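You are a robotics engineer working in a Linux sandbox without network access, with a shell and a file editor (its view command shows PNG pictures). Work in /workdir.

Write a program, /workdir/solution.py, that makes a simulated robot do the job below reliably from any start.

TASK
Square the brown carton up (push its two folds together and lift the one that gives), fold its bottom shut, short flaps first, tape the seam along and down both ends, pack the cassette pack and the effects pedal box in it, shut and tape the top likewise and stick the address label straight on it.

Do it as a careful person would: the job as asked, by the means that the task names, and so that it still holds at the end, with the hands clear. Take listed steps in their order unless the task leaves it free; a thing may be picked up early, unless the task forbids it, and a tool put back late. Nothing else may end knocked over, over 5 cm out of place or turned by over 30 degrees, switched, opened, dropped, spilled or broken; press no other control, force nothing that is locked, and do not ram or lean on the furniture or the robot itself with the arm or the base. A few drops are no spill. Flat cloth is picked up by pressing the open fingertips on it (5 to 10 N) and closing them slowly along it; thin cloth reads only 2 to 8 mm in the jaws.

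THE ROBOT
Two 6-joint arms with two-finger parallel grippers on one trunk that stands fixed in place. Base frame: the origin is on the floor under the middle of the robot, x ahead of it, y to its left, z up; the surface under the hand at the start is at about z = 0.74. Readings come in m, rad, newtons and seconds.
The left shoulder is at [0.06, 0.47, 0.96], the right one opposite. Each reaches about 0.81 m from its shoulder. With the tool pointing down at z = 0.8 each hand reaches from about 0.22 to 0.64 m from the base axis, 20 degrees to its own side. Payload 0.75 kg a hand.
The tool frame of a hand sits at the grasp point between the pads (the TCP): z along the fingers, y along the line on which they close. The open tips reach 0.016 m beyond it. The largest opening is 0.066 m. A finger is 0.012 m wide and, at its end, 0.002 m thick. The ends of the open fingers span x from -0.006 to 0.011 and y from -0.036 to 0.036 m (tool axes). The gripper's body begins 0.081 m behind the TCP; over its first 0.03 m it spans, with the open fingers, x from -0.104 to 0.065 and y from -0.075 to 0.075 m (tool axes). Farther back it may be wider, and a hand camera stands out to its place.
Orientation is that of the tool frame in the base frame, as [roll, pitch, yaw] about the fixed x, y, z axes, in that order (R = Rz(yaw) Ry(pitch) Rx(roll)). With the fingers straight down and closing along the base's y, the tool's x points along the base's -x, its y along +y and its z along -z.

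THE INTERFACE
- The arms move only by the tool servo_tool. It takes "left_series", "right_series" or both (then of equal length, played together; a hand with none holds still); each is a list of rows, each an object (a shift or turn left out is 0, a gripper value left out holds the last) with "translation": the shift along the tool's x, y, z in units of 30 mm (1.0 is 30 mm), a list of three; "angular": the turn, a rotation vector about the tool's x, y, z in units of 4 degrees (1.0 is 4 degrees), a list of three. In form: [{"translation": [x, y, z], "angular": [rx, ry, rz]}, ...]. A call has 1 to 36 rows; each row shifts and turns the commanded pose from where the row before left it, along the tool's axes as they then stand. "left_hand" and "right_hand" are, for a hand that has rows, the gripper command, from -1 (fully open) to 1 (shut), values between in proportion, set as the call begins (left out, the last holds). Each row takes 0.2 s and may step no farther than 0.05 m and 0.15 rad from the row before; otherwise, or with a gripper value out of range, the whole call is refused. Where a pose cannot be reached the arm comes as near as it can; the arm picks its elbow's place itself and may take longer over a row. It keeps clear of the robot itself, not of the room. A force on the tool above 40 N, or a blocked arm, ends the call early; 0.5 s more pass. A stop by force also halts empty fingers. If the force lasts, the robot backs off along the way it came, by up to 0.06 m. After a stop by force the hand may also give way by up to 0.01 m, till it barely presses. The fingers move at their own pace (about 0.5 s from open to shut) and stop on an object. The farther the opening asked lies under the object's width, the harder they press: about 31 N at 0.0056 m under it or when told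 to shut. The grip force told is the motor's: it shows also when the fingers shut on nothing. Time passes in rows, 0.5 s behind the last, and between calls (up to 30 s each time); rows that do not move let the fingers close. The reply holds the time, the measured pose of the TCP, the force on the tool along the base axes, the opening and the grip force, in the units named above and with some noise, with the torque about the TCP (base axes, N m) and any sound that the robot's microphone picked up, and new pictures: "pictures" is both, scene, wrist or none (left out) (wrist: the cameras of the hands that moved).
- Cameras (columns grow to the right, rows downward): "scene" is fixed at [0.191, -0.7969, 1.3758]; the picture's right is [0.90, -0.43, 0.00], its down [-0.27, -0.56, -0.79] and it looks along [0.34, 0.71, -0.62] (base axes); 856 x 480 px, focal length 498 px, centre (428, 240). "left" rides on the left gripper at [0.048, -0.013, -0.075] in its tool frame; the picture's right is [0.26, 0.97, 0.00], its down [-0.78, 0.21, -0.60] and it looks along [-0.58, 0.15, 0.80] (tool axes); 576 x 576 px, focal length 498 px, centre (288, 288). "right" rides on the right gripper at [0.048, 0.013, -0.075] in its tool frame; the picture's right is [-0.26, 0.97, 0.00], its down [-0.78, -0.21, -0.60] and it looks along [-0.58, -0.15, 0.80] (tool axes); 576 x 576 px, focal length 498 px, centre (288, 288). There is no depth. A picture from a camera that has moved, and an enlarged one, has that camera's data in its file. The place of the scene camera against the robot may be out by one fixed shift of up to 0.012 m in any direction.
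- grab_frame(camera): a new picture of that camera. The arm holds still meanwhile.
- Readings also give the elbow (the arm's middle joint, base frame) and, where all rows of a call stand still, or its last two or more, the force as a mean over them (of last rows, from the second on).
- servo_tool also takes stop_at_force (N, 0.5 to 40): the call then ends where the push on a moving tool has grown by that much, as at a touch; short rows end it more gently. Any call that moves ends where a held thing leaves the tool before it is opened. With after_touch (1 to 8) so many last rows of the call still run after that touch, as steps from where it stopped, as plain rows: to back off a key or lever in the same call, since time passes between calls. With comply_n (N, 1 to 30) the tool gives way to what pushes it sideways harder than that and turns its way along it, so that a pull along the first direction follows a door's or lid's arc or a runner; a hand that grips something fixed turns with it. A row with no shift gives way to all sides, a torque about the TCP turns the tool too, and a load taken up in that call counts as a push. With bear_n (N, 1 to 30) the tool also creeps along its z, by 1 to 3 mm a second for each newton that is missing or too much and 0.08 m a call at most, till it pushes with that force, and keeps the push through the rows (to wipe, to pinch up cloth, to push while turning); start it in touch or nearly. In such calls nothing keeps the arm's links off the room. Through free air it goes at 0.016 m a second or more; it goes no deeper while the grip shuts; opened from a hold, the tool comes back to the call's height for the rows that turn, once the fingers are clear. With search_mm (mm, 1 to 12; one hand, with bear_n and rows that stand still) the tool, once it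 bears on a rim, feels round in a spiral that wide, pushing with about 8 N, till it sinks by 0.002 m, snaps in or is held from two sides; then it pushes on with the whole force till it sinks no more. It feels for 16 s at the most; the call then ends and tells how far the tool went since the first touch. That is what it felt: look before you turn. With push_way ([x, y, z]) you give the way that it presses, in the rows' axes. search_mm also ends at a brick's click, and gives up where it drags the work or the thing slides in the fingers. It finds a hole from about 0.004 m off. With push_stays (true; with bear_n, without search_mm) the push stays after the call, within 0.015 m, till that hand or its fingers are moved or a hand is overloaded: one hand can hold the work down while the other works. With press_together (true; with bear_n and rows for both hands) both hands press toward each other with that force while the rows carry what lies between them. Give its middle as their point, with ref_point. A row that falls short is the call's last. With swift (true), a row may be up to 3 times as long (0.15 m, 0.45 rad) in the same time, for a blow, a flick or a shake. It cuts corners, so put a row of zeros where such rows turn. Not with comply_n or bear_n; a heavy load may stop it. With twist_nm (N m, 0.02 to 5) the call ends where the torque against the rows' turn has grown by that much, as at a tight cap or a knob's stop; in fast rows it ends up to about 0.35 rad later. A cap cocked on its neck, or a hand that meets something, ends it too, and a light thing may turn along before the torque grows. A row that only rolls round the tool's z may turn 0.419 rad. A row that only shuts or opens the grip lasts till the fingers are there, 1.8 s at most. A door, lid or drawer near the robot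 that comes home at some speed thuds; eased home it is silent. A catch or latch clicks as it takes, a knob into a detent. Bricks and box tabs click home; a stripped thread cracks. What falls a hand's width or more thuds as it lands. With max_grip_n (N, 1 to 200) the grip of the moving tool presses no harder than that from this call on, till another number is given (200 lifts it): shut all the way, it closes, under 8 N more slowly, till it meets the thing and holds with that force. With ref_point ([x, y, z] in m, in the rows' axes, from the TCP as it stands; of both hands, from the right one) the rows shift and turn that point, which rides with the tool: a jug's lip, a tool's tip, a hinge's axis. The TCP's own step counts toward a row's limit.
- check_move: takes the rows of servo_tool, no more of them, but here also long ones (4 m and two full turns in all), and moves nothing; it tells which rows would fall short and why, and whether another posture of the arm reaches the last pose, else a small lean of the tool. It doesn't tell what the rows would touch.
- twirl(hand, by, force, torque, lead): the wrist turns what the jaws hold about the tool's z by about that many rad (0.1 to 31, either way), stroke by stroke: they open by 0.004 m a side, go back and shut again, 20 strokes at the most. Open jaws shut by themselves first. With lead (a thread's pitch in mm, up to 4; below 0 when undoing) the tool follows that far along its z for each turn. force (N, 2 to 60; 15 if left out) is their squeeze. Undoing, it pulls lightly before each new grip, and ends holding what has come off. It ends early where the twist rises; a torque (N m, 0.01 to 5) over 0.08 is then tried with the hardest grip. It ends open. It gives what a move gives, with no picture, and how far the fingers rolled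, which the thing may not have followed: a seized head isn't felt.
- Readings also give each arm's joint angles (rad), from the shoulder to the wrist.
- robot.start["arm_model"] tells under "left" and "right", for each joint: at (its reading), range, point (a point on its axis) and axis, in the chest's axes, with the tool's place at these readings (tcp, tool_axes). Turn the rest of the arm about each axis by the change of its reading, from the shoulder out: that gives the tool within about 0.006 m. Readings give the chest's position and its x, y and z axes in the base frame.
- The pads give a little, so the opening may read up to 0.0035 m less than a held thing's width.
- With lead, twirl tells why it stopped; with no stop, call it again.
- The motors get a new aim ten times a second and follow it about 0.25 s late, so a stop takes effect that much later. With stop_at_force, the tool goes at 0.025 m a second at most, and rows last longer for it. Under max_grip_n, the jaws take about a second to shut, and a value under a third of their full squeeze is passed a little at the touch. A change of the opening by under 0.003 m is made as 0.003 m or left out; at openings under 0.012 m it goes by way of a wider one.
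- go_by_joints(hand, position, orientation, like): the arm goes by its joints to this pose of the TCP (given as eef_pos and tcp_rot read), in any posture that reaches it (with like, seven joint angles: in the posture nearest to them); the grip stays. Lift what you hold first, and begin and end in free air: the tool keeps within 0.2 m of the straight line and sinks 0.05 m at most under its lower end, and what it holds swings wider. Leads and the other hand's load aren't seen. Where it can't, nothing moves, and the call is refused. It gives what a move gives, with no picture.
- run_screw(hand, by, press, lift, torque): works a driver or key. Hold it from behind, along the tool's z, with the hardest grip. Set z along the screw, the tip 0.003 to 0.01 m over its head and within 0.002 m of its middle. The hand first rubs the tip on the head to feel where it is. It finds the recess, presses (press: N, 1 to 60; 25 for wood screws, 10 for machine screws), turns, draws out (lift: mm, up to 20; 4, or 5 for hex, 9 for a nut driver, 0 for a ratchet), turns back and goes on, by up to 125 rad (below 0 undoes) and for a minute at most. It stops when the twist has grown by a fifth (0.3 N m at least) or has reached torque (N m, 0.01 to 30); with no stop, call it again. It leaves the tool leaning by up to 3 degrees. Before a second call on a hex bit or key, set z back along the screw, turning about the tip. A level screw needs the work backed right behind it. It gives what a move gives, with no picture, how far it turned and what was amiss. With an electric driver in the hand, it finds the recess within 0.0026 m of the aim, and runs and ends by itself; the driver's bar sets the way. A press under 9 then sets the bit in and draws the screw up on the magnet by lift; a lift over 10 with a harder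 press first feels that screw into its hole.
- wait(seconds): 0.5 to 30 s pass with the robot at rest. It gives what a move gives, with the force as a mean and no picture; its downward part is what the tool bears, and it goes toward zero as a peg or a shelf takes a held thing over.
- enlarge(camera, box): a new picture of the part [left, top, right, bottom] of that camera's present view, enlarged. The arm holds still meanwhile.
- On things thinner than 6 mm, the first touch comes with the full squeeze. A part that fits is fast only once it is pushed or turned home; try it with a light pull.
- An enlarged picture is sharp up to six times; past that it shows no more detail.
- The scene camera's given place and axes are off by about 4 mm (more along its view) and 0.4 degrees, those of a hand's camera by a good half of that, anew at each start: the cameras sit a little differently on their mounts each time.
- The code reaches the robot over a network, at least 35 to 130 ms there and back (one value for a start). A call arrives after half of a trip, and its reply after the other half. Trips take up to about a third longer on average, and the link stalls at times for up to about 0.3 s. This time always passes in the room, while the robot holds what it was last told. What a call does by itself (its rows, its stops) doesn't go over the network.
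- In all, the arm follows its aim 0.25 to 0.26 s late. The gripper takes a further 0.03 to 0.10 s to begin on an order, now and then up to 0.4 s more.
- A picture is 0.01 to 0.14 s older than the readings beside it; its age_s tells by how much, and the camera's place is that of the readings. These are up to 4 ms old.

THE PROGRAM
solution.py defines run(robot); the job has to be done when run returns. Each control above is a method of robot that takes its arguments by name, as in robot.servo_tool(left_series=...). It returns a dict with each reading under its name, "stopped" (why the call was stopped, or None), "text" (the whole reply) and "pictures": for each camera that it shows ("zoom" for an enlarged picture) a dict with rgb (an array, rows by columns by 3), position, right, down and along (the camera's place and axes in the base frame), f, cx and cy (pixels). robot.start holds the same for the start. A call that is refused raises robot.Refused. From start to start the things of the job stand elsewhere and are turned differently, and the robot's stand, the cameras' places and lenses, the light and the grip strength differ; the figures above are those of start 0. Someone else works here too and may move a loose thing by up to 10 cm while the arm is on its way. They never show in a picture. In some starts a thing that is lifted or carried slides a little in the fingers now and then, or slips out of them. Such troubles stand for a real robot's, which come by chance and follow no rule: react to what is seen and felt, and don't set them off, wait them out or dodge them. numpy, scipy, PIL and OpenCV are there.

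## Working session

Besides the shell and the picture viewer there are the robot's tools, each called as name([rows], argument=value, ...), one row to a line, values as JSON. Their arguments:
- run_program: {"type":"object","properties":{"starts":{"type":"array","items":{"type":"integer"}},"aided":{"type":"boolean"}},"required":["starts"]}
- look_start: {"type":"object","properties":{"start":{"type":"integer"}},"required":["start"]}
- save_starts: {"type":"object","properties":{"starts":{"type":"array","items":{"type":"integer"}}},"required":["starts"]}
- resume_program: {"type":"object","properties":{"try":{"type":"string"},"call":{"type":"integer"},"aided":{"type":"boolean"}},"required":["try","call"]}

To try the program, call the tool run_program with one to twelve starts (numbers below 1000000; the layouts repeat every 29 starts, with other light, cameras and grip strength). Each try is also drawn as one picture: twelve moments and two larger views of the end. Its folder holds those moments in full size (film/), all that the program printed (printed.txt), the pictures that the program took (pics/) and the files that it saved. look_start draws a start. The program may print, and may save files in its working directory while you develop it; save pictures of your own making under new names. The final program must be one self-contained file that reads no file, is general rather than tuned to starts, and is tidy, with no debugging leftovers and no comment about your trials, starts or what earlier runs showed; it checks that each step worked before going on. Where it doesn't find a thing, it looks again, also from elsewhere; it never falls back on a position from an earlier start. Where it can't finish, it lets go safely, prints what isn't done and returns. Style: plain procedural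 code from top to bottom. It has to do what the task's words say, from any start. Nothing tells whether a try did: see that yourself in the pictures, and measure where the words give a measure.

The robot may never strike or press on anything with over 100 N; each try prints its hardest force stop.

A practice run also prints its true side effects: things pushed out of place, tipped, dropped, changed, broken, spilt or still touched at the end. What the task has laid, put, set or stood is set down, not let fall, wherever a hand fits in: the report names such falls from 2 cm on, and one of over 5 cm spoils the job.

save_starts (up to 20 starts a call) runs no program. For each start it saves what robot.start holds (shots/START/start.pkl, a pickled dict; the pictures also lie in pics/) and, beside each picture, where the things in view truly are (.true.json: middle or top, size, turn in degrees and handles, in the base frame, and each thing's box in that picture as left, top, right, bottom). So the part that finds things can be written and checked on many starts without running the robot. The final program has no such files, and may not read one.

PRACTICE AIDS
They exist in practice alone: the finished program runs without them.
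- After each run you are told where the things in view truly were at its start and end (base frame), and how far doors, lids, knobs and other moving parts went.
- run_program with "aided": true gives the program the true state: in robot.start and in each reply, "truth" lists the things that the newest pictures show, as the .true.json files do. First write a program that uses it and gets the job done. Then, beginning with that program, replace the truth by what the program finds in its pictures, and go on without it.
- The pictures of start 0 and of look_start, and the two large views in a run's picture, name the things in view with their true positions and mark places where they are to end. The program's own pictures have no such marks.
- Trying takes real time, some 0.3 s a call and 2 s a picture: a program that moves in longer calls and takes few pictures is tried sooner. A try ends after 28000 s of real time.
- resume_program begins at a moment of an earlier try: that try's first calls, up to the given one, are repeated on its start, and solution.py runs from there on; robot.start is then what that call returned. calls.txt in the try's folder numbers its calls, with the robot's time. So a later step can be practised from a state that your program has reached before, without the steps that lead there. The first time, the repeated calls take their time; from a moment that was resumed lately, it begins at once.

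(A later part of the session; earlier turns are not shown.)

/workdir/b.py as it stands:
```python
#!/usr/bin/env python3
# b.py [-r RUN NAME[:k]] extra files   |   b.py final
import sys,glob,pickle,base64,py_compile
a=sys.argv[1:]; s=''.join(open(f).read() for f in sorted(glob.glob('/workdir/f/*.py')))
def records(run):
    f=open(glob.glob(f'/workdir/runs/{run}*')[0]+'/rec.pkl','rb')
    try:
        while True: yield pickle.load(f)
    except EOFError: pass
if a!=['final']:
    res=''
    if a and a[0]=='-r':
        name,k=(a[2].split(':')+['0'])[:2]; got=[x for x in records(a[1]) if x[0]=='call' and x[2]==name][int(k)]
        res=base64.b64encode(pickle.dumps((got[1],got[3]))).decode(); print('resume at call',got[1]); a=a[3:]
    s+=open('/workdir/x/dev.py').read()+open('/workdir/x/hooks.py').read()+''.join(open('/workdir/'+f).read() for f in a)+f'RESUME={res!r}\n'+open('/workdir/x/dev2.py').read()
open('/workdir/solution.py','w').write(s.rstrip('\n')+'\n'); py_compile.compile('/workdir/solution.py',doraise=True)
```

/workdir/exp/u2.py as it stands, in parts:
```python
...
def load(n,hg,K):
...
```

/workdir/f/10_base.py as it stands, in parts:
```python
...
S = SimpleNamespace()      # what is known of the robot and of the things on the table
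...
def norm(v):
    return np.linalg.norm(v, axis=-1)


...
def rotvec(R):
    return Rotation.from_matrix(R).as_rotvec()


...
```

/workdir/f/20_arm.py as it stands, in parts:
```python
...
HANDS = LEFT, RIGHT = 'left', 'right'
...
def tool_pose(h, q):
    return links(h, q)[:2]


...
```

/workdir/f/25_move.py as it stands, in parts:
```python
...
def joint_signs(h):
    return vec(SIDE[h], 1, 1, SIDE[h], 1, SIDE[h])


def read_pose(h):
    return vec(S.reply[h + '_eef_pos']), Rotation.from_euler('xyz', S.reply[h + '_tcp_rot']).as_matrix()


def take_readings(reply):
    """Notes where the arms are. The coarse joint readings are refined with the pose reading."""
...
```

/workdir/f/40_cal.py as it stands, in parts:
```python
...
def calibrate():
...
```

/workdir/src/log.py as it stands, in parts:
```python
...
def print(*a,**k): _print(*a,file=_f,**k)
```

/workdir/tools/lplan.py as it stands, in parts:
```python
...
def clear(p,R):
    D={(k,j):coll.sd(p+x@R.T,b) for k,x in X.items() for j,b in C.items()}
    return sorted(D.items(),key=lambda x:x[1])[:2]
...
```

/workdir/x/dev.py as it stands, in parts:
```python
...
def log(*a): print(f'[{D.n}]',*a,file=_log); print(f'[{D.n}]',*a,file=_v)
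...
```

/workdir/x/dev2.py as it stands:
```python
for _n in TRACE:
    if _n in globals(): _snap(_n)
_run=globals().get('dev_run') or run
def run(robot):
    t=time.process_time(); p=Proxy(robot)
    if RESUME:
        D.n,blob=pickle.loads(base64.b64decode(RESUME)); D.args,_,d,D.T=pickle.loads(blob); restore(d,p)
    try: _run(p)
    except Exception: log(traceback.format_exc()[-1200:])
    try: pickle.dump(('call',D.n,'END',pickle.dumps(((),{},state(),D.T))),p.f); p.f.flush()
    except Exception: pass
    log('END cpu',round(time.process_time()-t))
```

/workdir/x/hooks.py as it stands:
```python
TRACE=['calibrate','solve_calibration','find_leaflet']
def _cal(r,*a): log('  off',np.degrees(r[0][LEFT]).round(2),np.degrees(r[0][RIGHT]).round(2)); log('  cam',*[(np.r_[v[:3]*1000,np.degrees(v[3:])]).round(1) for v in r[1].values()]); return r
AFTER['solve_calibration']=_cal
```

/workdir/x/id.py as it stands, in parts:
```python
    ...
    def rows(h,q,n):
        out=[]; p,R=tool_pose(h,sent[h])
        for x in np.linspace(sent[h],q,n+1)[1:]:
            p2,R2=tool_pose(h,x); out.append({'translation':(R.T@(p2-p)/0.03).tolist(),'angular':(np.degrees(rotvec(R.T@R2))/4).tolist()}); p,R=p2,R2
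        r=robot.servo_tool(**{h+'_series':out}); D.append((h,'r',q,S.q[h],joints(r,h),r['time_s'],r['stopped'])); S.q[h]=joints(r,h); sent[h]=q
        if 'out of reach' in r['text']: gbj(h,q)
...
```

```bash
cd /workdir; for d in runs/092_*; do echo $d; cat $d/log.txt | cut -c1-220; done
```

```text
runs/092_start0
[3] > calibrate
[4]  > find_leaflet
[77]  TROUBLE the right arm would not take a posture ['calibrate:740', 'leaflet_views:662', 'travel:432']
[77] .as_euler('xyz').tolist()))
                                       ^^^^^^^^^^^^^^^^^^^^^^^^^^^^^^^^^^^^^^^^^^^^^^^^^^^^^^^^^^^^^
  File "solution.py", line 811, in g
    D.n+=1; r=f(**k); s.note(r)
              ~^^^^^
    return self._answer()
           ~~~~~~~~~~~~^^
Refused: it found no way there; nothing moved

During handling of the above exception, another exception occurred:

Traceback (most recent call last):
  File "solution.py", line 860, in run
    try: _run(p)
         ~~~~^^^
  File "solution.py", line 844, in dev_run
    wake(robot); calibrate(); picture(SCENE)
                 ~~~~~~~~~^^
  File "solution.py", line 825, in g
    try: r=f(*a,**k)
           ~^^^^^^^^
  File "solution.py", line 740, in calibrate
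    views += leaflet_views(h, pose, 12)
             ~~~~~~~~~~~~~^^^^^^^^^^^^^
  File "solution.py", line 662, in leaflet_views
    travel(h, q)
    ~~~~~~^^^^^^
  File "solution.py", line 432, in travel
    raise Trouble(f'the {h} arm would not take a posture')
<run_path>.Trouble: the right arm would not take a posture

[77] END cpu 3
runs/092_start16
[3] > calibrate
[4]  > find_leaflet
[29]  TROUBLE the left arm would not take a posture ['calibrate:740', 'leaflet_views:662', 'travel:432']
[29] ).as_euler('xyz').tolist()))
                                       ^^^^^^^^^^^^^^^^^^^^^^^^^^^^^^^^^^^^^^^^^^^^^^^^^^^^^^^^^^^^^
  File "solution.py", line 811, in g
    D.n+=1; r=f(**k); s.note(r)
              ~^^^^^
    return self._answer()
           ~~~~~~~~~~~~^^
Refused: it found no way there; nothing moved

During handling of the above exception, another exception occurred:

Traceback (most recent call last):
  File "solution.py", line 860, in run
    try: _run(p)
         ~~~~^^^
  File "solution.py", line 844, in dev_run
    wake(robot); calibrate(); picture(SCENE)
                 ~~~~~~~~~^^
  File "solution.py", line 825, in g
    try: r=f(*a,**k)
           ~^^^^^^^^
  File "solution.py", line 740, in calibrate
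    views += leaflet_views(h, pose, 12)
             ~~~~~~~~~~~~~^^^^^^^^^^^^^
  File "solution.py", line 662, in leaflet_views
    travel(h, q)
    ~~~~~~^^^^^^
  File "solution.py", line 432, in travel
    raise Trouble(f'the {h} arm would not take a posture')
<run_path>.Trouble: the left arm would not take a posture

[29] END cpu 1
runs/092_start20
[2] > calibrate
[3]  > find_leaflet
[24]  TROUBLE the left arm would not take a posture ['calibrate:740', 'leaflet_views:662', 'travel:432']
[24] ).as_euler('xyz').tolist()))
                                       ^^^^^^^^^^^^^^^^^^^^^^^^^^^^^^^^^^^^^^^^^^^^^^^^^^^^^^^^^^^^^
  File "solution.py", line 811, in g
    D.n+=1; r=f(**k); s.note(r)
              ~^^^^^
    return self._answer()
           ~~~~~~~~~~~~^^
Refused: it found no way there; nothing moved

During handling of the above exception, another exception occurred:

Traceback (most recent call last):
  File "solution.py", line 860, in run
    try: _run(p)
         ~~~~^^^
  File "solution.py", line 844, in dev_run
    wake(robot); calibrate(); picture(SCENE)
                 ~~~~~~~~~^^
  File "solution.py", line 825, in g
    try: r=f(*a,**k)
           ~^^^^^^^^
  File "solution.py", line 740, in calibrate
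    views += leaflet_views(h, pose, 12)
             ~~~~~~~~~~~~~^^^^^^^^^^^^^
  File "solution.py", line 662, in leaflet_views
    travel(h, q)
    ~~~~~~^^^^^^
  File "solution.py", line 432, in travel
    raise Trouble(f'the {h} arm would not take a posture')
<run_path>.Trouble: the left arm would not take a posture

[24] END cpu 1
runs/092_start9
[3] > calibrate
[4]  > find_leaflet
[56]  TROUBLE the right arm would not take a posture ['calibrate:740', 'leaflet_views:662', 'travel:432']
[56] .as_euler('xyz').tolist()))
                                       ^^^^^^^^^^^^^^^^^^^^^^^^^^^^^^^^^^^^^^^^^^^^^^^^^^^^^^^^^^^^^
  File "solution.py", line 811, in g
    D.n+=1; r=f(**k); s.note(r)
              ~^^^^^
    return self._answer()
           ~~~~~~~~~~~~^^
Refused: it found no way there; nothing moved

During handling of the above exception, another exception occurred:

Traceback (most recent call last):
  File "solution.py", line 860, in run
    try: _run(p)
         ~~~~^^^
  File "solution.py", line 844, in dev_run
    wake(robot); calibrate(); picture(SCENE)
                 ~~~~~~~~~^^
  File "solution.py", line 825, in g
    try: r=f(*a,**k)
           ~^^^^^^^^
  File "solution.py", line 740, in calibrate
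    views += leaflet_views(h, pose, 12)
             ~~~~~~~~~~~~~^^^^^^^^^^^^^
  File "solution.py", line 662, in leaflet_views
    travel(h, q)
    ~~~~~~^^^^^^
  File "solution.py", line 432, in travel
    raise Trouble(f'the {h} arm would not take a posture')
<run_path>.Trouble: the right arm would not take a posture

[56] END cpu 2
```

```bash
cd /workdir; cat > tools/rp.py <<'E'
# offline replay helpers
import glob,pickle,json,os,sys,time
exec(''.join(open(f).read() for f in sorted(glob.glob('/workdir/f/*.py'))))
np.set_printoptions(precision=3,suppress=True,linewidth=220)
def records(run):
    f=open(glob.glob(f'/workdir/runs/{run}*')[0]+'/rec.pkl','rb'); out=[]
    try:
        while True: out.append(pickle.load(f))
    except (EOFError,pickle.UnpicklingError): pass
    return out
def decode(r): return {**r,'pictures':{a:{**b,'rgb':cv2.imdecode(b['rgb'],1)} for a,b in r['pictures'].items()}}
class Done(Exception): pass
class Replay:
    class Refused(Exception): pass
    def __init__(s,recs,n): s.r={x[1]:x for x in recs if x[0]=='reply'}; s.n=n; s.T={}
    def __getattr__(s,name):
        def g(**k):
            s.n+=1; s.k=k
            if s.n not in s.r or s.r[s.n][2]!=name: raise Done(f'{s.n} {name}')
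            r=decode(s.r[s.n][3]); s.T.update({t['name']:t for t in r.get('truth',[])}); return r
        return g
def at(recs,name,k=0):
    x=[x for x in recs if x[0]=='call' and x[2]==name][k]; a,kw,d,T=pickle.loads(x[3])
    vars(S).clear(); vars(S).update(d); S.robot=Replay(recs,x[1]); S.robot.T=T; S.scene.rgb=np.zeros((480,856,3),np.uint8); return a,kw
def save(p,rgb): cv2.imwrite(p,np.ascontiguousarray(rgb[:,:,::-1]))
def tile(ims,cols,w,path='/workdir/view/a.png'):
    ims=[cv2.resize(i,(w,int(i.shape[0]*w/i.shape[1])),interpolation=cv2.INTER_AREA) for i in ims]; rows=[]
    for k in range(0,len(ims),cols):
        r=ims[k:k+cols]; H=max(i.shape[0] for i in r); rows.append(np.hstack([np.pad(i,((0,H-i.shape[0]),(0,0),(0,0))) for i in r]+[np.zeros((H,w*(cols-len(r)),3),np.uint8)]))
    save(path,np.vstack(rows))
E
python3 - <<'E'
exec(open('/workdir/tools/rp.py').read())
for s in (0,16,20,9):
    R=records(f'092_start{s}'); at(R,'calibrate')
    try: calibrate()
    except Done as e:
        h=S.robot.k['hand']; q=np.delete(S.robot.k['like'],2)*joint_signs(h); a=S.q[h]
        P=tool_pose(h,np.linspace(a,q,11))[0]; print(s,e,h,np.degrees(a).round(),np.degrees(q).round(),P[0],P[-1],'sink',min(P[0,2],P[-1,2])-P[:,2].min(),'dev',norm(P-np.linspace(P[0],P[-1],11)).max())
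E
```

```text
0 77 go_by_joints right [  38.    5.  124. -159.   25. -106.] [  47.   23.  129. -151.   78.  -70.] [ 0.478 -0.18   1.009] [ 0.456 -0.176  0.99 ] sink 0.0 dev 0.013123813210174704
16 29 go_by_joints left [-57.  39.  68. 144.   2. 116.] [-71.  41.  91. 139.  70.  74.] [ 0.452 -0.126  1.018] [ 0.371 -0.069  0.998] sink 0.0008225292731693923 dev 0.02232549557447988
20 24 go_by_joints left [-43.  52.  34. 136. -19.  62.] [-61.  44.  63. 154.  34.  46.] [ 0.591 -0.082  1.084] [ 0.456 -0.139  1.102] sink 0.001943254224345381 dev 0.021702240716962896
9 56 go_by_joints right [ -7.  48.  45.  62.  95. -13.] [ -2.  33.  86. 112.  87.   3.] [ 0.615 -0.359  1.01 ] [ 0.588 -0.306  1.092] sink 0.0 dev 0.0223391786022073
```

```bash
cd /workdir; cat > x/c2.py <<'E'
def dev_run(robot):
    wake0=robot.start; h=LEFT; S.robot=robot; S.offset={h:np.zeros(6) for h in HANDS}; S.q={}; S.width={}; take_readings(robot.start)
    a=S.q[h]; log(np.degrees(a)); b=np.radians([-71,41,91,139,70,74])
    def go(q,like=True):
        p,R=tool_pose(h,q)
        try: take_readings(robot.go_by_joints(hand=h,position=p.tolist(),orientation=Rotation.from_matrix(R).as_euler('xyz').tolist(),**({'like':np.insert(q*joint_signs(h),2,0).tolist()} if like else {}))); log('ok',np.degrees(q).round(),np.degrees(S.q[h]).round(),S.reply['time_s']); return True
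        except robot.Refused as e: log('no',np.degrees(q).round(),e)
    go(b); go(b)
    p,R=read_pose(h); p2,R2=tool_pose(h,b)
    log(robot.check_move(left_series=[{'translation':(R.T@(p2-p)/0.03).tolist(),'angular':(np.degrees(rotvec(R.T@R2))/4).tolist()}])['text'][:600])
    for t in (0.25,0.5,0.75,0.9,1): go(a+(b-a)*t)
    go(b,False)
    for q5 in (0,40,74,120,160,-40,-74,-120):
        b[5]=np.radians(q5); go(b)
E
./b.py x/c2.py
```

```text
(no output)
```

resume_program(try="092_start16", call=28)

```text
start 16: the program ran to its end; ended at 52 s after 17 calls; force stops 0; side effects: none; picture: runs/093_start16/film.png
truly, at the start (base frame, m): brown carton middle [0.531, -0.17, 0.742], turned -121.0 degrees; cassette pack middle [0.603, 0.186, 0.775], turned -106.0 degrees; brown carton inside top [0.493, -0.147, 0.818], turned -121.0 degrees; effects pedal box middle [0.376, 0.123, 0.764], turned 49.0 degrees; address label middle [0.509, 0.039, 0.815], turned -99.0 degrees; brown carton back bottom flap middle [0.377, -0.252, 0.751], turned to 0.0 degrees (shut 90.0, open 0.0); label feeder middle [0.535, 0.035, 0.777], turned -99.0 degrees; brown carton front bottom flap middle [0.455, -0.124, 0.742], turned to 0.0 degrees (shut 90.0, open 0.0); brown carton left bottom flap middle [0.474, -0.101, 0.748], turned to 0.0 degrees (shut 90.0, open 0.0); brown carton back wall middle [0.453, -0.299, 0.751], turned to 178.0 degrees (shut 90.0, open 0.0); brown carton left wall middle [0.547, -0.145, 0.748], turned to 2.0 degrees (shut 90.0, open 0.0); brown carton back top flap middle [0.529, -0.345, 0.751], turned to 0.0 degrees (shut 90.0, open 0.0); brown carton left top flap middle [0.619, -0.189, 0.748], turned to 0.0 degrees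 (shut 90.0, open 0.0); brown carton front top flap middle [0.607, -0.217, 0.742], turned to 0.0 degrees (shut 90.0, open 0.0)
truly, at the end (base frame, m): cassette pack middle [0.603, 0.186, 0.775], turned -106.0 degrees; brown carton inside top [0.493, -0.147, 0.818], turned -121.0 degrees; effects pedal box middle [0.376, 0.123, 0.764], turned 49.0 degrees; address label middle [0.509, 0.039, 0.815], turned -99.0 degrees; brown carton left bottom flap middle [0.474, -0.101, 0.748], turned to 0.0 degrees (shut 90.0, open 0.0); label feeder middle [0.535, 0.035, 0.777], turned -99.0 degrees; brown carton front bottom flap middle [0.455, -0.124, 0.742], turned to 0.0 degrees (shut 90.0, open 0.0); brown carton left wall middle [0.547, -0.145, 0.748], turned to 2.0 degrees (shut 90.0, open 0.0); brown carton back bottom flap middle [0.377, -0.252, 0.751], turned to 0.0 degrees (shut 90.0, open 0.0); brown carton back wall middle [0.453, -0.299, 0.751], turned to 178.0 degrees (shut 90.0, open 0.0); red tape gun middle [0.546, -0.629, 0.769], turned 6.0 degrees; brown carton left top flap middle [0.619, -0.189, 0.748], turned to 0.0 degrees (shut 90.0, open 0.0); brown carton front top flap middle [0.607, -0.217, 0.742], turned to 0.0 degrees (shut 90.0, open 0.0); brown carton back top flap middle [0.529, -0.345, 0.751], turned to 0.0 degrees (shut 90.0, open 0.0)
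truly, parts that move: brown carton back bottom flap turns from 90 (shut) to 0 (open) degrees: 0 at the start, 0 to 0 on the way, 0 at the end; brown carton front bottom flap turns from 90 (shut) to 0 (open) degrees: 0 at the start, 0 to 0 on the way, 0 at the end; brown carton left bottom flap turns from 90 (shut) to 0 (open) degrees: 0 at the start, 0 to 0 on the way, 0 at the end; brown carton back wall turns from 90 (shut) to 0 (open) degrees: 178 at the start, 178 to 178 on the way, 178 at the end; brown carton left wall turns from 90 (shut) to 0 (open) degrees: 2 at the start, 2 to 2 on the way, 2 at the end; brown carton back top flap turns from 90 (shut) to 0 (open) degrees: 0 at the start, 0 to 0 on the way, 0 at the end; brown carton left top flap turns from 90 (shut) to 0 (open) degrees: 0 at the start, 0 to 0 on the way, 0 at the end; brown carton front top flap turns from 90 (shut) to 0 (open) degrees: 0 at the start, 0 to 0 on the way, 0 at the end
```

```bash
cd /workdir; cat runs/093_*/log.txt | cut -c1-420
```

```text
[0] [-56.88   38.649  68.071 143.187   1.453 116.903]
[1] no [-71.  41.  91. 139.  70.  74.] it found no way there; nothing moved
[2] no [-71.  41.  91. 139.  70.  74.] it found no way there; nothing moved
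[3] every row is in reach
[4] ok [-60.  39.  74. 142.  19. 106.] [-60.  39.  74. 142.  18. 106.] 34.7
[5] ok [-64.  40.  80. 141.  36.  95.] [-64.  40.  80. 141.  35.  95.] 35.8
[6] ok [-67.  40.  85. 140.  53.  85.] [-67.  41.  85. 140.  52.  85.] 36.9
[7] ok [-70.  41.  89. 139.  63.  78.] [-69.  41.  89. 139.  62.  79.] 37.8
[8] ok [-71.  41.  91. 139.  70.  74.] [-71.  41.  91. 139.  69.  74.] 38.7
[9] ok [-71.  41.  91. 139.  70.  74.] [-71.  41.  91. 139.  70.  74.] 39.5
[10] ok [-71.  41.  91. 139.  70.   0.] [-71.  41.  91. 139.  70.   0.] 41.1
[11] ok [-71.  41.  91. 139.  70.  40.] [-71.  41.  91. 139.  70.  40.] 42.4
[12] ok [-71.  41.  91. 139.  70.  74.] [-71.  41.  91. 139.  70.  74.] 43.6
[13] ok [-71.  41.  91. 139.  70. 120.] [-71.  42.  91. 139.  70. 120.] 44.9
[14] ok [-71.  41.  91. 139.  70. 160.] [-71.  42.  91. 139.  70. 159.] 46.1
[15] ok [-71.  41.  91. 139.  70. -40.] [-71.  42.  91. 139.  70. -39.] 49.4
[16] ok [-71.  41.  91. 139.  70. -74.] [-71.  42.  91. 139.  70. -73.] 50.6
[17] ok [ -71.   41.   91.  139.   70. -120.] [ -71.   42.   91.  139.   70. -120.] 51.9
[17] END cpu 0
```

```bash
cd /workdir; ls; wc -l f/*.py x/*.py b.py tools/*; cat f/10_base.py f/20_arm.py
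```

```text
__pycache__
b.py
exp
f
mk.sh
pics
runs
shots
solution.py
src
start0
tools
view
x
  114 f/10_base.py
  155 f/20_arm.py
  198 f/25_move.py
  132 f/30_see.py
  189 f/40_cal.py
    9 x/c1.py
   14 x/c2.py
   51 x/dev.py
   12 x/dev2.py
    3 x/hooks.py
   36 x/id.py
   16 b.py
   38 tools/cal.py
   44 tools/cal2.py
   31 tools/cal3.py
   41 tools/coll.py
   25 tools/colr.py
   31 tools/dev.py
   48 tools/dry.py
   31 tools/fplan.py
   43 tools/fr.py
    4 tools/last.sh
   26 tools/lay.py
   15 tools/lplan.py
   16 tools/mont.py
   13 tools/ov.py
   27 tools/plan.py
    8 tools/rd.py
   30 tools/rp.py
    8 tools/st.py
   28 tools/stiff.py
   12 tools/stiff2.py
   20 tools/stiff3.py
   26 tools/tplan.py
   13 tools/tplan2.py
 1507 total
"""Sets up the flat carton, packs it, tapes it and labels it.

The arms and cameras are first calibrated on the leaflet. Things are then found by
fitting their edges to the pictures, and every step is checked before the next one.
Lengths are in metres, forces in newtons, joint angles in radians and all other
angles in degrees.
"""
from itertools import combinations, product
from types import SimpleNamespace

import cv2
import numpy as np
from scipy.optimize import least_squares
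from scipy.spatial.transform import Rotation

S = SimpleNamespace()      # what is known of the robot and of the things on the table


class Trouble(Exception):
    """A step did not work."""


# ---------------------------------------------------------------- geometry

def vec(*values):
    return np.array(values[0] if len(values) == 1 else values, float)


UP = vec(0, 0, 1)
TABLE = 0.74


def norm(v):
    return np.linalg.norm(v, axis=-1)


def unit(v):
    return v / norm(v)[..., None]


def wrap(angle, period=360):
    return (angle + period / 2) % period - period / 2


def sin(angle):
    return np.sin(np.radians(angle))


def cos(angle):
    return np.cos(np.radians(angle))


def heading(yaw):
    return vec(cos(yaw), sin(yaw), 0)


def yaw_of(v):
    return np.degrees(np.arctan2(v[1], v[0]))


def rot(rotvec):
    return Rotation.from_rotvec(rotvec).as_matrix()


def rotvec(R):
    return Rotation.from_matrix(R).as_rotvec()


def turn(axis, angle):
    return rot(axis * np.radians(angle))


def frame(z, x):
    """The axes with this z, and with x as near to the given one as it can be."""
    z = unit(z)
    x = unit(x - z * (x @ z))
    return np.column_stack([x, np.cross(z, x), z])


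def lean(side, angle):
    """The direction of fingers that point down from a hand leaning to that side."""
    return -side * sin(angle) - UP * cos(angle)


def at_height(p, z):
    return vec(p[0], p[1], z)


def between(keys, steps):
    """The rows of numbers after the first one, with steps filled in between."""
    keys = vec(keys)
    return [a + (b - a) * k / steps for a, b in zip(keys, keys[1:]) for k in range(1, steps + 1)]


def block(origin, R, low, high):
    """A box as (middle, axes, half sizes), from its corners in the given frame."""
    low, high = vec(low), vec(high)
    return origin + R @ (low + high) / 2, R, (high - low) / 2


def box_distance(points, box):
    middle, R, half = box
    out = np.abs((points - middle) @ R) - half
    return norm(np.maximum(out, 0)) + np.minimum(out.max(-1), 0)


def balls_in(box, radius):
    """Balls (x, y, z, r) that roughly fill a box."""
    middle, R, half = box
    inner = np.maximum(half - radius * 0.75, 0)
    grid = vec(list(product(*(np.linspace(-e, e, 1 + int(np.ceil(1.6 * e / radius))) for e in inner))))
    return np.column_stack([middle + grid @ R.T, np.full(len(grid), radius)])


# ---------------------------------------------------------------- the arms

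HANDS = LEFT, RIGHT = 'left', 'right'
OTHER = {LEFT: RIGHT, RIGHT: LEFT}
SIDE = {LEFT: -1.0, RIGHT: 1.0}
SHOULDER = {LEFT: vec(0.06, 0.47, 0.96), RIGHT: vec(0.06, -0.47, 0.96)}
UPPER_ARM, CRANK, FOREARM, HAND = 0.30585, 0.1959, 0.3, 0.1997
LOWEST = vec(-2.2, -1.815, 0.30, -3.05, -1.83, -3.05)
HIGHEST = vec(2.2, 1.22, 3.0, 3.05, 2.199, 3.05)
TIP = 0.016                # the fingertips lie this far beyond the TCP
WIDE = 0.066
DOWN = frame(-UP, vec(-1, 0, 0))
TRUNK = [block(np.zeros(3), np.eye(3), (-0.3, -0.6, 0), (0.155, 0.6, 0.795)),
         block(np.zeros(3), np.eye(3), (-0.3, -0.6, 0), (0.07, 0.6, 0.905))]


def about_axis(axis, angle):
    i, j = (axis + 1) % 3, (axis + 2) % 3
    R = np.zeros(np.shape(angle) + (3, 3))
    R[..., axis, axis] = 1
    R[..., i, i] = R[..., j, j] = np.cos(angle)
    R[..., j, i], R[..., i, j] = np.sin(angle), -np.sin(angle)
    return R


def links(h, q):
    """TCP, tool axes, elbow and wrist for one posture or for an array of them."""
    q = np.moveaxis(q, -1, 0)
    base = about_axis(2, q[0])
    elbow = SHOULDER[h] + (base @ about_axis(1, q[1] + CRANK))[..., 2] * UPPER_ARM
    fore = base @ about_axis(1, q[1] + q[2])
    wrist = elbow + fore[..., 2] * FOREARM
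    R = fore @ about_axis(2, q[3]) @ about_axis(1, q[4]) @ about_axis(2, q[5])
    return wrist + R[..., 2] * HAND, R, elbow, wrist


def tool_pose(h, q):
    return links(h, q)[:2]


def postures(h, p, R):
    """The two postures (wrist bent either way) that give a pose, if it is in reach."""
    d = p - R[:, 2] * HAND - SHOULDER[h]
    far = norm(d)
    if not 0.05 < far < UPPER_ARM + FOREARM:
        return []
    q0, slope = np.arctan2(d[1], d[0]), np.arctan2(norm(d[:2]), d[2])
    q1 = slope - np.arccos((UPPER_ARM ** 2 + far ** 2 - FOREARM ** 2) / (2 * UPPER_ARM * far)) - CRANK
    q2 = slope + np.arccos((FOREARM ** 2 + far ** 2 - UPPER_ARM ** 2) / (2 * FOREARM * far)) - q1
    M = (about_axis(2, q0) @ about_axis(1, q1 + q2)).T @ R
    q3, q4, q5 = np.arctan2(M[1, 2], M[0, 2]), np.arccos(np.clip(M[2, 2], -1, 1)), np.arctan2(M[2, 1], -M[2, 0])
    return [vec(q0, q1, q2, q3, q4, q5), wrap(vec(q0, q1, q2, q3 + np.pi, -q4, q5 + np.pi), 2 * np.pi)]


def slack(h, q):
    """How far the joints stay from their limits."""
    q = q - S.offset[h]
    return np.minimum(q - LOWEST, HIGHEST - q).min()


def follow(h, q, poses):
    """The postures that lead on from q through the poses, or None if the arm cannot follow."""
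    out = []
    for pose in poses:
        options = postures(h, *pose[:2])
        if not options:
            return None
        step = min((wrap(option - q, 2 * np.pi) for option in options), key=lambda d: np.abs(d).sum())
        q = q + step
        if slack(h, q) < 0.02:
            return None
        out.append(q)
    return vec(out)


def jacobian(h, q):
    p, R, elbow, wrist = links(h, q)
    base = about_axis(2, q[0])
    fore = base @ about_axis(1, q[1] + q[2])
    axes = vec(UP, base[:, 1], base[:, 1], fore[:, 2], (fore @ about_axis(2, q[3]))[:, 1], R[:, 2])
    through = vec(SHOULDER[h], SHOULDER[h], elbow, wrist, wrist, wrist)
    return np.hstack([np.cross(axes, p - through), axes]).T


def torques(h, q, force, point):
    """Joint torques for a force (base axes) that the tool exerts at a point (tool axes)."""
    return jacobian(h, q).T @ np.r_[force, np.cross(tool_pose(h, q)[1] @ point, force)]


# ---------------------------------------------------------------- keeping clear

def arm_balls(h, q, width, carried=True):
    """Centres and radii of balls that fill the arm and what it holds, for an array of postures."""
    finger = vec([0.002, 0.002, 0.011, 0.005], [0.006, 0.003, -0.003, 0.006], [-0.003, 0.003, -0.003, 0.006],
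                 [0.009, 0.006, -0.02, 0.008], [-0.008, 0.006, -0.02, 0.008], [0.013, 0.009, -0.04, 0.011],
                 [-0.013, 0.009, -0.04, 0.011], [0.015, 0.012, -0.062, 0.014], [-0.015, 0.012, -0.062, 0.014])
    finger = finger + vec(0, width / 2, 0, 0)
    body = [[x, y, -0.095, 0.02] for x in (-0.009, 0.009) for y in (-0.06, -0.03, 0, 0.03, 0.06)]
    body += [[0.052, 0.013 * SIDE[h], -0.083, 0.02], [-0.08, 0, -0.112, 0.032], [-0.045, 0, -0.13, 0.018],
             [0, 0, -0.135, 0.038], [0, 0, -0.17, 0.038], [0, 0, -0.2, 0.038]]
    local = np.vstack([finger, finger * vec(1, -1, 1, 1), body, S.carried[h] if carried else np.zeros((0, 4))])
    p, R, elbow, wrist = links(h, q)
    t = np.linspace(0.15, 1, 7)[:, None]
    centres = np.concatenate([p[:, None] + local[:, :3] @ np.swapaxes(R, 1, 2),
                              wrist[:, None] + t * (elbow - wrist)[:, None],
                              elbow[:, None] + t[:4] * (SHOULDER[h] - elbow)[:, None]], 1)
    return centres, np.r_[local[:, 3], [0.038] * 7, [0.045] * 4]


def clearance(h, q, skip=(), width=None, carried=True):
    """For each posture, the least distance from the arm to everything that is not skipped."""
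    centres, radii = arm_balls(h, np.atleast_2d(q), S.width[h] if width is None else width, carried)
    gaps = [box_distance(centres, box) for name, boxes in S.things.items() if name not in skip for box in boxes]
    gaps += [box_distance(centres, box) + 0.01 for box in TRUNK]
    if 'table' not in skip:
        gaps.append(centres[..., 2] - TABLE)
    if 'arm' not in skip:
        others, other_radii = arm_balls(OTHER[h], S.q[OTHER[h]][None], S.width[OTHER[h]])
        square = (centres ** 2).sum(-1)[..., None] + (others[0] ** 2).sum(-1) - 2 * centres @ others[0].T
        gaps.append((np.sqrt(np.maximum(square, 0)) - other_radii).min(-1))
    return (np.min(gaps, 0) - radii).min(1)


def route(h, goal):
    """Postures by which the arm gets to the goal without touching anything, or None."""
    start = S.q[h]
    ends = [(q, min(S.gap, clearance(h, q)[0] - 0.003)) for q in (start, goal)]

    def free(a, b):
        line = np.linspace(a, b, 2 + int(np.abs(b - a).max() / 0.04))
        need = np.min([np.minimum(S.gap, gap + 0.06 * np.abs(line - q).max(1)) for q, gap in ends], 0)
        return (clearance(h, line) >= need).all()

    def raised(q):
        p, R = tool_pose(h, q)
        higher = [follow(h, q, [(p + UP * z - R[:, 2] * back, R)]) for z in (0.05, 0.12, 0.2) for back in (0, 0.05)]
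        higher = [x[0] for x in higher if x is not None] + [q - vec(0, a, 0, 0, 0, 0) for a in (0.2, 0.4, 0.7)]
        return [q] + [x for x in higher if slack(h, x) > 0.05 and free(q, x)]

    if free(start, goal):
        return [goal]
    outs, ins = raised(start), raised(goal)
    ways = [[a, b] for a in outs for b in ins]
    for _ in range(400):
        a, b = outs[S.rng.integers(len(outs))], ins[S.rng.integers(len(ins))]
        via = a + (b - a) * S.rng.uniform(0, 1, 6) + S.rng.normal(0, 0.3, 6) - vec(0, 0.2, 0, 0, 0, 0)
        if slack(h, via) > 0.05:
            ways.append([a, via, b])
    weight = vec(3, 3, 2, 1, 1, 0.5)
    for way in sorted(ways, key=lambda w: norm(np.diff([start, *w, goal], axis=0) * weight).sum() + len(w)):
        if all(free(a, b) for a, b in zip(way, way[1:])):
            return [q for q in way if q is not start and q is not goal] + [goal]
    return None
```

```bash
cd /workdir; cat f/25_move.py f/30_see.py
```

```text
# ---------------------------------------------------------------- moving
# A pose is (position, axes) or (position, axes, force that the hand is to exert).

PLAY = vec(2.4, 8.2, 6.8, 2.7, 3.8, 3.5) / 1000      # how far friction keeps each joint behind its aim
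SAG = vec(0, 3.6, 1.9, 12.5, 4.8, 20) / 1000         # give per N m of the arm's own weight
STIFFNESS = vec(260, 285, 300, 48, 90, 12)
NO_FORCE = np.zeros(3)


def joint_signs(h):
    return vec(SIDE[h], 1, 1, SIDE[h], 1, SIDE[h])


def read_pose(h):
    return vec(S.reply[h + '_eef_pos']), Rotation.from_euler('xyz', S.reply[h + '_tcp_rot']).as_matrix()


def take_readings(reply):
    """Notes where the arms are. The coarse joint readings are refined with the pose reading."""
    S.reply = reply
    for h in HANDS:
        q = vec(reply[h + '_joint angles'])[[0, 1, 3, 4, 5, 6]] * joint_signs(h)
        (p, R), (p0, R0), J = read_pose(h), tool_pose(h, q), jacobian(h, q)
        miss = np.r_[p - p0, rotvec(R @ R0.T)]
        S.q[h] = q + J.T @ np.linalg.solve(J @ J.T + np.diag([0.003] * 3 + [0.1] * 3), miss) + S.offset[h]
        S.width[h] = reply[h + '_width']


def where(h):
    return tool_pose(h, S.q[h])


def aim(h):
    return tool_pose(h, S.goal[h])


def aim_here(h):
    """Starts afresh from where the arm has got to."""
    S.goal[h], S.sent[h], S.force[h] = S.q[h], read_pose(h), NO_FORCE
    S.way[h], S.trim[h], S.bend[h] = np.zeros(6), np.zeros(6), np.zeros(6)


def command(h, q, force):
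    """The posture to ask for, so that the soft joints rest at q while the hand exerts the force."""
    elbow, wrist = links(h, q)[2:]
    outward = heading(np.degrees(q[0]))
    upper, fore = (elbow - SHOULDER[h]) @ outward, (wrist - elbow) @ outward
    own = torques(h, q, UP * 7.85, vec(-0.008, 0, -0.11)) - vec(0, 10.8 * upper + 3.4 * fore, 3.4 * fore, 0, 0, 0)
    push = torques(h, q, force, S.contact[h])
    load = torques(h, q, UP * S.load[h][0], S.load[h][1])
    bend = push / STIFFNESS
    S.way[h] = np.clip(S.way[h] + (q - S.goal[h] + 0.15 * (bend - S.bend[h])) / 0.0015, -1, 1)
    S.goal[h], S.bend[h], S.force[h] = q, bend, force
    play = PLAY + vec(0, 0.00155 * abs(own + push + load)[1], 0, 0, 0, 0)
    return q - S.offset[h] + S.trim[h] + SAG * own + bend + load / STIFFNESS + play * S.way[h]


def line(a, b, step, spin, count=1):
    """The poses after a, up to b, at most a step and a spin (degrees) apart."""
    (p, R, F), (p2, R2, F2) = (*a, NO_FORCE)[:3], (*b, NO_FORCE)[:3]
    w = rotvec(R.T @ R2)
    count = int(np.ceil(max(count, norm(p2 - p) / step, np.degrees(norm(w)) / spin, norm(F2 - F) / 2.5)))
    return [(p + (p2 - p) * t, R @ rot(w * t), F + (F2 - F) * t) for t in np.arange(1, count + 1) / count]


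def through(poses, step=0.02, spin=6):
    return [pose for a, b in zip(poses, poses[1:]) for pose in line(a, b, step, spin)]


def path(h, *poses, step=0.02, spin=6):
    """The rows from the hand's present aim through the poses."""
    return through([(*aim(h), S.force[h]), *poses], step, spin)


def check_stop(hands, may_slip):
    stopped = S.reply['stopped']
    if stopped or 'out of reach' in S.reply['text']:
        for h in hands:
            aim_here(h)
        if not (may_slip and stopped and 'left the tool' in stopped):
            raise Trouble(f'a move of the {" and the ".join(hands)} hand was cut short')
    return bool(stopped)


def play(paths, grips=None, may_slip=False):
    """Plays lists of poses, one list a hand, together. grips gives openings to go to."""
    count = max(len(poses) for poses in paths.values())
    paths = {h: poses + poses[-1:] * (count - len(poses)) for h, poses in paths.items()}
    plans = {h: follow(h, S.goal[h], poses) for h, poses in paths.items()}
    if any(plan is None for plan in plans.values()):
        raise Trouble('a pose is out of reach')
    rows = {h: [] for h in paths}
    for k in range(count):
        sent = {h: tool_pose(h, command(h, plans[h][k], (*paths[h][k], NO_FORCE)[2])) for h in paths}
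        parts = max(len(line(S.sent[h], sent[h], 0.048, 8.3)) for h in paths)
        for h in paths:
            for p2, R2, _ in line(S.sent[h], sent[h], 0.048, 8.3, parts):
                p, R = S.sent[h]
                rows[h].append({'translation': (R.T @ (p2 - p) / 0.03).tolist(),
                                'angular': (np.degrees(rotvec(R.T @ R2)) / 4).tolist()})
                S.sent[h] = p2, R2
    hands = {h + '_hand': float(np.clip(1 - 2 * width / WIDE, -1, 1)) for h, width in (grips or {}).items()}
    for k in range(0, len(rows[h]), 36):
        take_readings(S.robot.servo_tool(**{h + '_series': rows[h][k:k + 36] for h in paths}, **hands))
        if check_stop(list(paths), may_slip):
            return


def move(h, *poses, step=0.02, spin=6, grip=None, may_slip=False):
    play({h: path(h, *poses, step=step, spin=spin)}, None if grip is None else {h: grip}, may_slip)


def shift(h, by, step=0.02, grip=None):
    p, R = aim(h)
    move(h, (p + by, R), step=step, grip=grip)


def grip(h, width):
    play({h: [(*aim(h), S.force[h])] * 2}, {h: width})


def press(h, force):
    move(h, (*aim(h), force))


def lag(h):
    return aim(h)[0] - where(h)[0]


def settle(h, tolerance=0.0015):
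    """In free air: corrects what friction has left of the last move."""
    play({h: [aim(h)] * 2})
    for _ in range(3):
        if norm(lag(h)) < tolerance:
            return
        miss = S.goal[h] - S.q[h]
        S.trim[h] = S.trim[h] + np.where(miss * S.way[h] > 0, np.clip(miss, -0.015, 0.015), 0)
        S.way[h] = np.where(np.abs(miss) > 0.002, np.sign(miss), S.way[h])
        play({h: [aim(h)] * 4})


def pause(seconds):
    take_readings(S.robot.wait(seconds=seconds))


def travel(h, goal):
    """Takes the arm to a posture through free air."""
    way = route(h, goal)
    if way is None:
        raise Trouble(f'there is no free way for the {h} arm')
    for end in way:
        start = S.q[h]
        aim_here(h)
        for q in np.linspace(start, end, 2 + int(np.max(np.abs(end - start) / vec(0.9, 0.7, 0.8, 2, 1.5, 3))))[1:]:
            asked = command(h, q, NO_FORCE)
            p, R = S.sent[h] = tool_pose(h, asked)
            like = np.insert(asked * joint_signs(h), 2, 0).tolist()
            try:
                take_readings(S.robot.go_by_joints(hand=h, position=p.tolist(), like=like,
                                                   orientation=Rotation.from_matrix(R).as_euler('xyz').tolist()))
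            except S.robot.Refused:
                aim_here(h)
                raise Trouble(f'the {h} arm would not take a posture')
            check_stop([h], False)


def plans(h, poses):
    """The arrays of postures, one for each way of bending the wrist, that lead through the poses."""
    rows = [poses[0]] + through(poses, 0.03, 8)
    found = [follow(h, q, rows) for q in postures(h, *poses[0][:2])]
    return [q for q in found if q is not None and np.abs(np.diff(q, axis=0)).max(initial=0) < 0.6]


def ease(h, plan):
    """How far a plan stays from the joint limits and from the stretched wrist."""
    return min(slack(h, plan), np.abs(plan[:, 4]).min() + 0.15, 0.35)


def approach(h, *poses, grip_to=None):
    """Travels to the first pose, in a posture from which the hand can go on through the others."""
    options = plans(h, poses)
    if not options:
        raise Trouble(f'a place is out of reach of the {h} hand')
    if grip_to is not None:
        grip(h, grip_to)
    travel(h, max(options, key=lambda q: ease(h, q) - 0.02 * np.abs(q[0] - S.q[h]).sum())[0])


def take_up(h, balls=(), weight=0.0, middle=NO_FORCE):
    """Notes what the hand carries (in tool axes), or that it carries nothing."""
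    S.carried[h], S.load[h], S.contact[h] = vec(balls).reshape(-1, 4), (weight, middle), vec(0, 0, TIP)


def in_tool(h, balls):
    p, R = where(h)
    return np.column_stack([(balls[:, :3] - p) @ R, balls[:, 3]])


# ---------------------------------------------------------------- seeing

SCENE = 'scene'


def mount(h):
    """Where a hand's camera sits, in tool axes."""
    s = SIDE[h]
    return vec(0.048, 0.013 * s, -0.075), frame(vec(-0.579, -0.153 * s, 0.801), vec(-0.255 * s, 0.967, 0))


def view_of(picture, camera):
    """A picture with its camera's pose as the robot reports it."""
    R = frame(vec(picture['along']), vec(picture['right']))
    return SimpleNamespace(rgb=picture['rgb'], camera=camera, p=vec(picture['position']), R=R, f=picture['f'],
                           middle=vec(picture['cx'], picture['cy']) - 0.5,
                           q={h: S.q[h] - S.offset[h] for h in HANDS}, width=dict(S.width))


def true_pose(view, offset, errors):
    """The camera's real pose, given the joint offsets and the errors of the cameras' mounts."""
    error = errors[view.camera]
    p, R = view.p + view.R @ error[:3], view.R @ rot(error[3:])
    if view.camera == SCENE:
        return p, R
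    q = view.q[view.camera]
    (a, b), (Ra, Rb) = tool_pose(view.camera, vec(q, q + offset[view.camera]))
    return b + Rb @ Ra.T @ (p - a), Rb @ Ra.T @ R


def corrected(view):
    p, R = true_pose(view, S.offset, S.camera_error)
    return SimpleNamespace(**{**vars(view), 'p': p, 'R': R})


def raw_view(camera):
    return view_of(S.robot.grab_frame(camera=camera)['pictures'][camera], camera)


def picture(camera):
    return corrected(raw_view(camera))


def raw_close_up(point, radius):
    """An enlarged scene picture that shows a ball of this radius."""
    scene = corrected(S.scene)
    size = vec(scene.rgb.shape[1::-1])
    half = np.minimum(size / size[1] * radius * scene.f / ((point - scene.p) @ scene.R[:, 2]), size / 2)
    middle = np.clip(project(scene, point), half, size - half)
    box = [int(round(x)) for x in np.r_[middle - half, middle + half]]
    return view_of(S.robot.enlarge(camera=SCENE, box=box)['pictures']['zoom'], SCENE)


def close_up(point, radius):
    return corrected(raw_close_up(point, radius))


def project(view, points):
    d = (points - view.p) @ view.R
    return view.middle + view.f * d[..., :2] / np.maximum(d[..., 2:], 0.01)


def inside(view, pixels, margin=2):
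    return ((pixels > margin) & (pixels < vec(view.rgb.shape[1::-1]) - margin - 1)).all(-1)


def sample(image, pixels):
    """The image's values at an array of pixel positions."""
    flat = pixels.reshape(-1, 2).astype(np.float32)
    padded = np.resize(flat, (len(flat) // 1000 + 1, 1000, 2))
    values = cv2.remap(image, padded, None, cv2.INTER_LINEAR, borderMode=cv2.BORDER_REPLICATE)
    return values.reshape(-1, *image.shape[2:])[:len(flat)].reshape(pixels.shape[:-1] + image.shape[2:])


def behind_balls(eye, points, centres, radii):
    """Which points are hidden from the eye by the balls."""
    rays, centres = unit(points - eye), centres - eye
    along = rays @ centres.T
    return (((centres ** 2).sum(-1) - along ** 2 < radii ** 2) & (along > 0)
            & (along < norm(points - eye)[:, None])).any(1)


def behind_arms(view, points):
    hidden = np.zeros(len(points), bool)
    for h in HANDS:
        centres, radii = arm_balls(h, (view.q[h] + S.offset[h])[None], view.width[h], carried=False)
        apart = norm(centres[0] - view.p) > radii + 0.012
        hidden |= behind_balls(view.p, points, centres[0][apart], radii[apart] * 1.1 + 0.002)
    return hidden


def looking(h, eye, target, roll):
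    """The tool pose that puts the hand's camera at the eye, turned toward the target."""
    along = unit(target - eye)
    p, R = mount(h)
    R = frame(along, turn(along, roll) @ np.cross(along, vec(0.6, 0.1, 0.8))) @ R.T
    return eye - R @ p, R


def tints(rgb):
    """Redness, yellowness and brightness, all as logarithms."""
    r, g, b = np.moveaxis(np.log(cv2.GaussianBlur(rgb.astype(np.float32), (0, 0), 0.8) + 5), -1, 0)
    return np.dstack([r - g, g - b, g])


def ramp(x, zero, one):
    return np.clip((x - zero) / (one - zero), 0, 1)


def placed(points, poses):
    """The points of a thing that stands at (x, y, yaw), for one pose or an array of them."""
    poses = vec(poses)
    R = about_axis(2, np.radians(poses[..., 2]))
    return points @ np.swapaxes(R, -1, -2) + (poses * vec(1, 1, 0))[..., None, :]


def grid(*axes):
    return vec(list(product(*axes)))


def scan(view, likeness, points, weights, low, high, count=30000):
    """The pose (x, y, yaw) in a range at which the weighted points of a thing best match a map."""
    poses, spread = S.rng.uniform(low, high, (count, 3)), vec(0.012, 0.012, 8)
    for _ in range(6):
        pixels = project(view, placed(points, poses))
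        scores = (sample(likeness, pixels) * inside(view, pixels)) @ weights
        best = poses[np.argsort(-scores)[:60]]
        poses = np.vstack([best, np.clip(np.repeat(best, 30, 0) + S.rng.normal(0, spread, (1800, 3)), low, high)])
        spread = spread * 0.6
    return best[0], scores.max()
```

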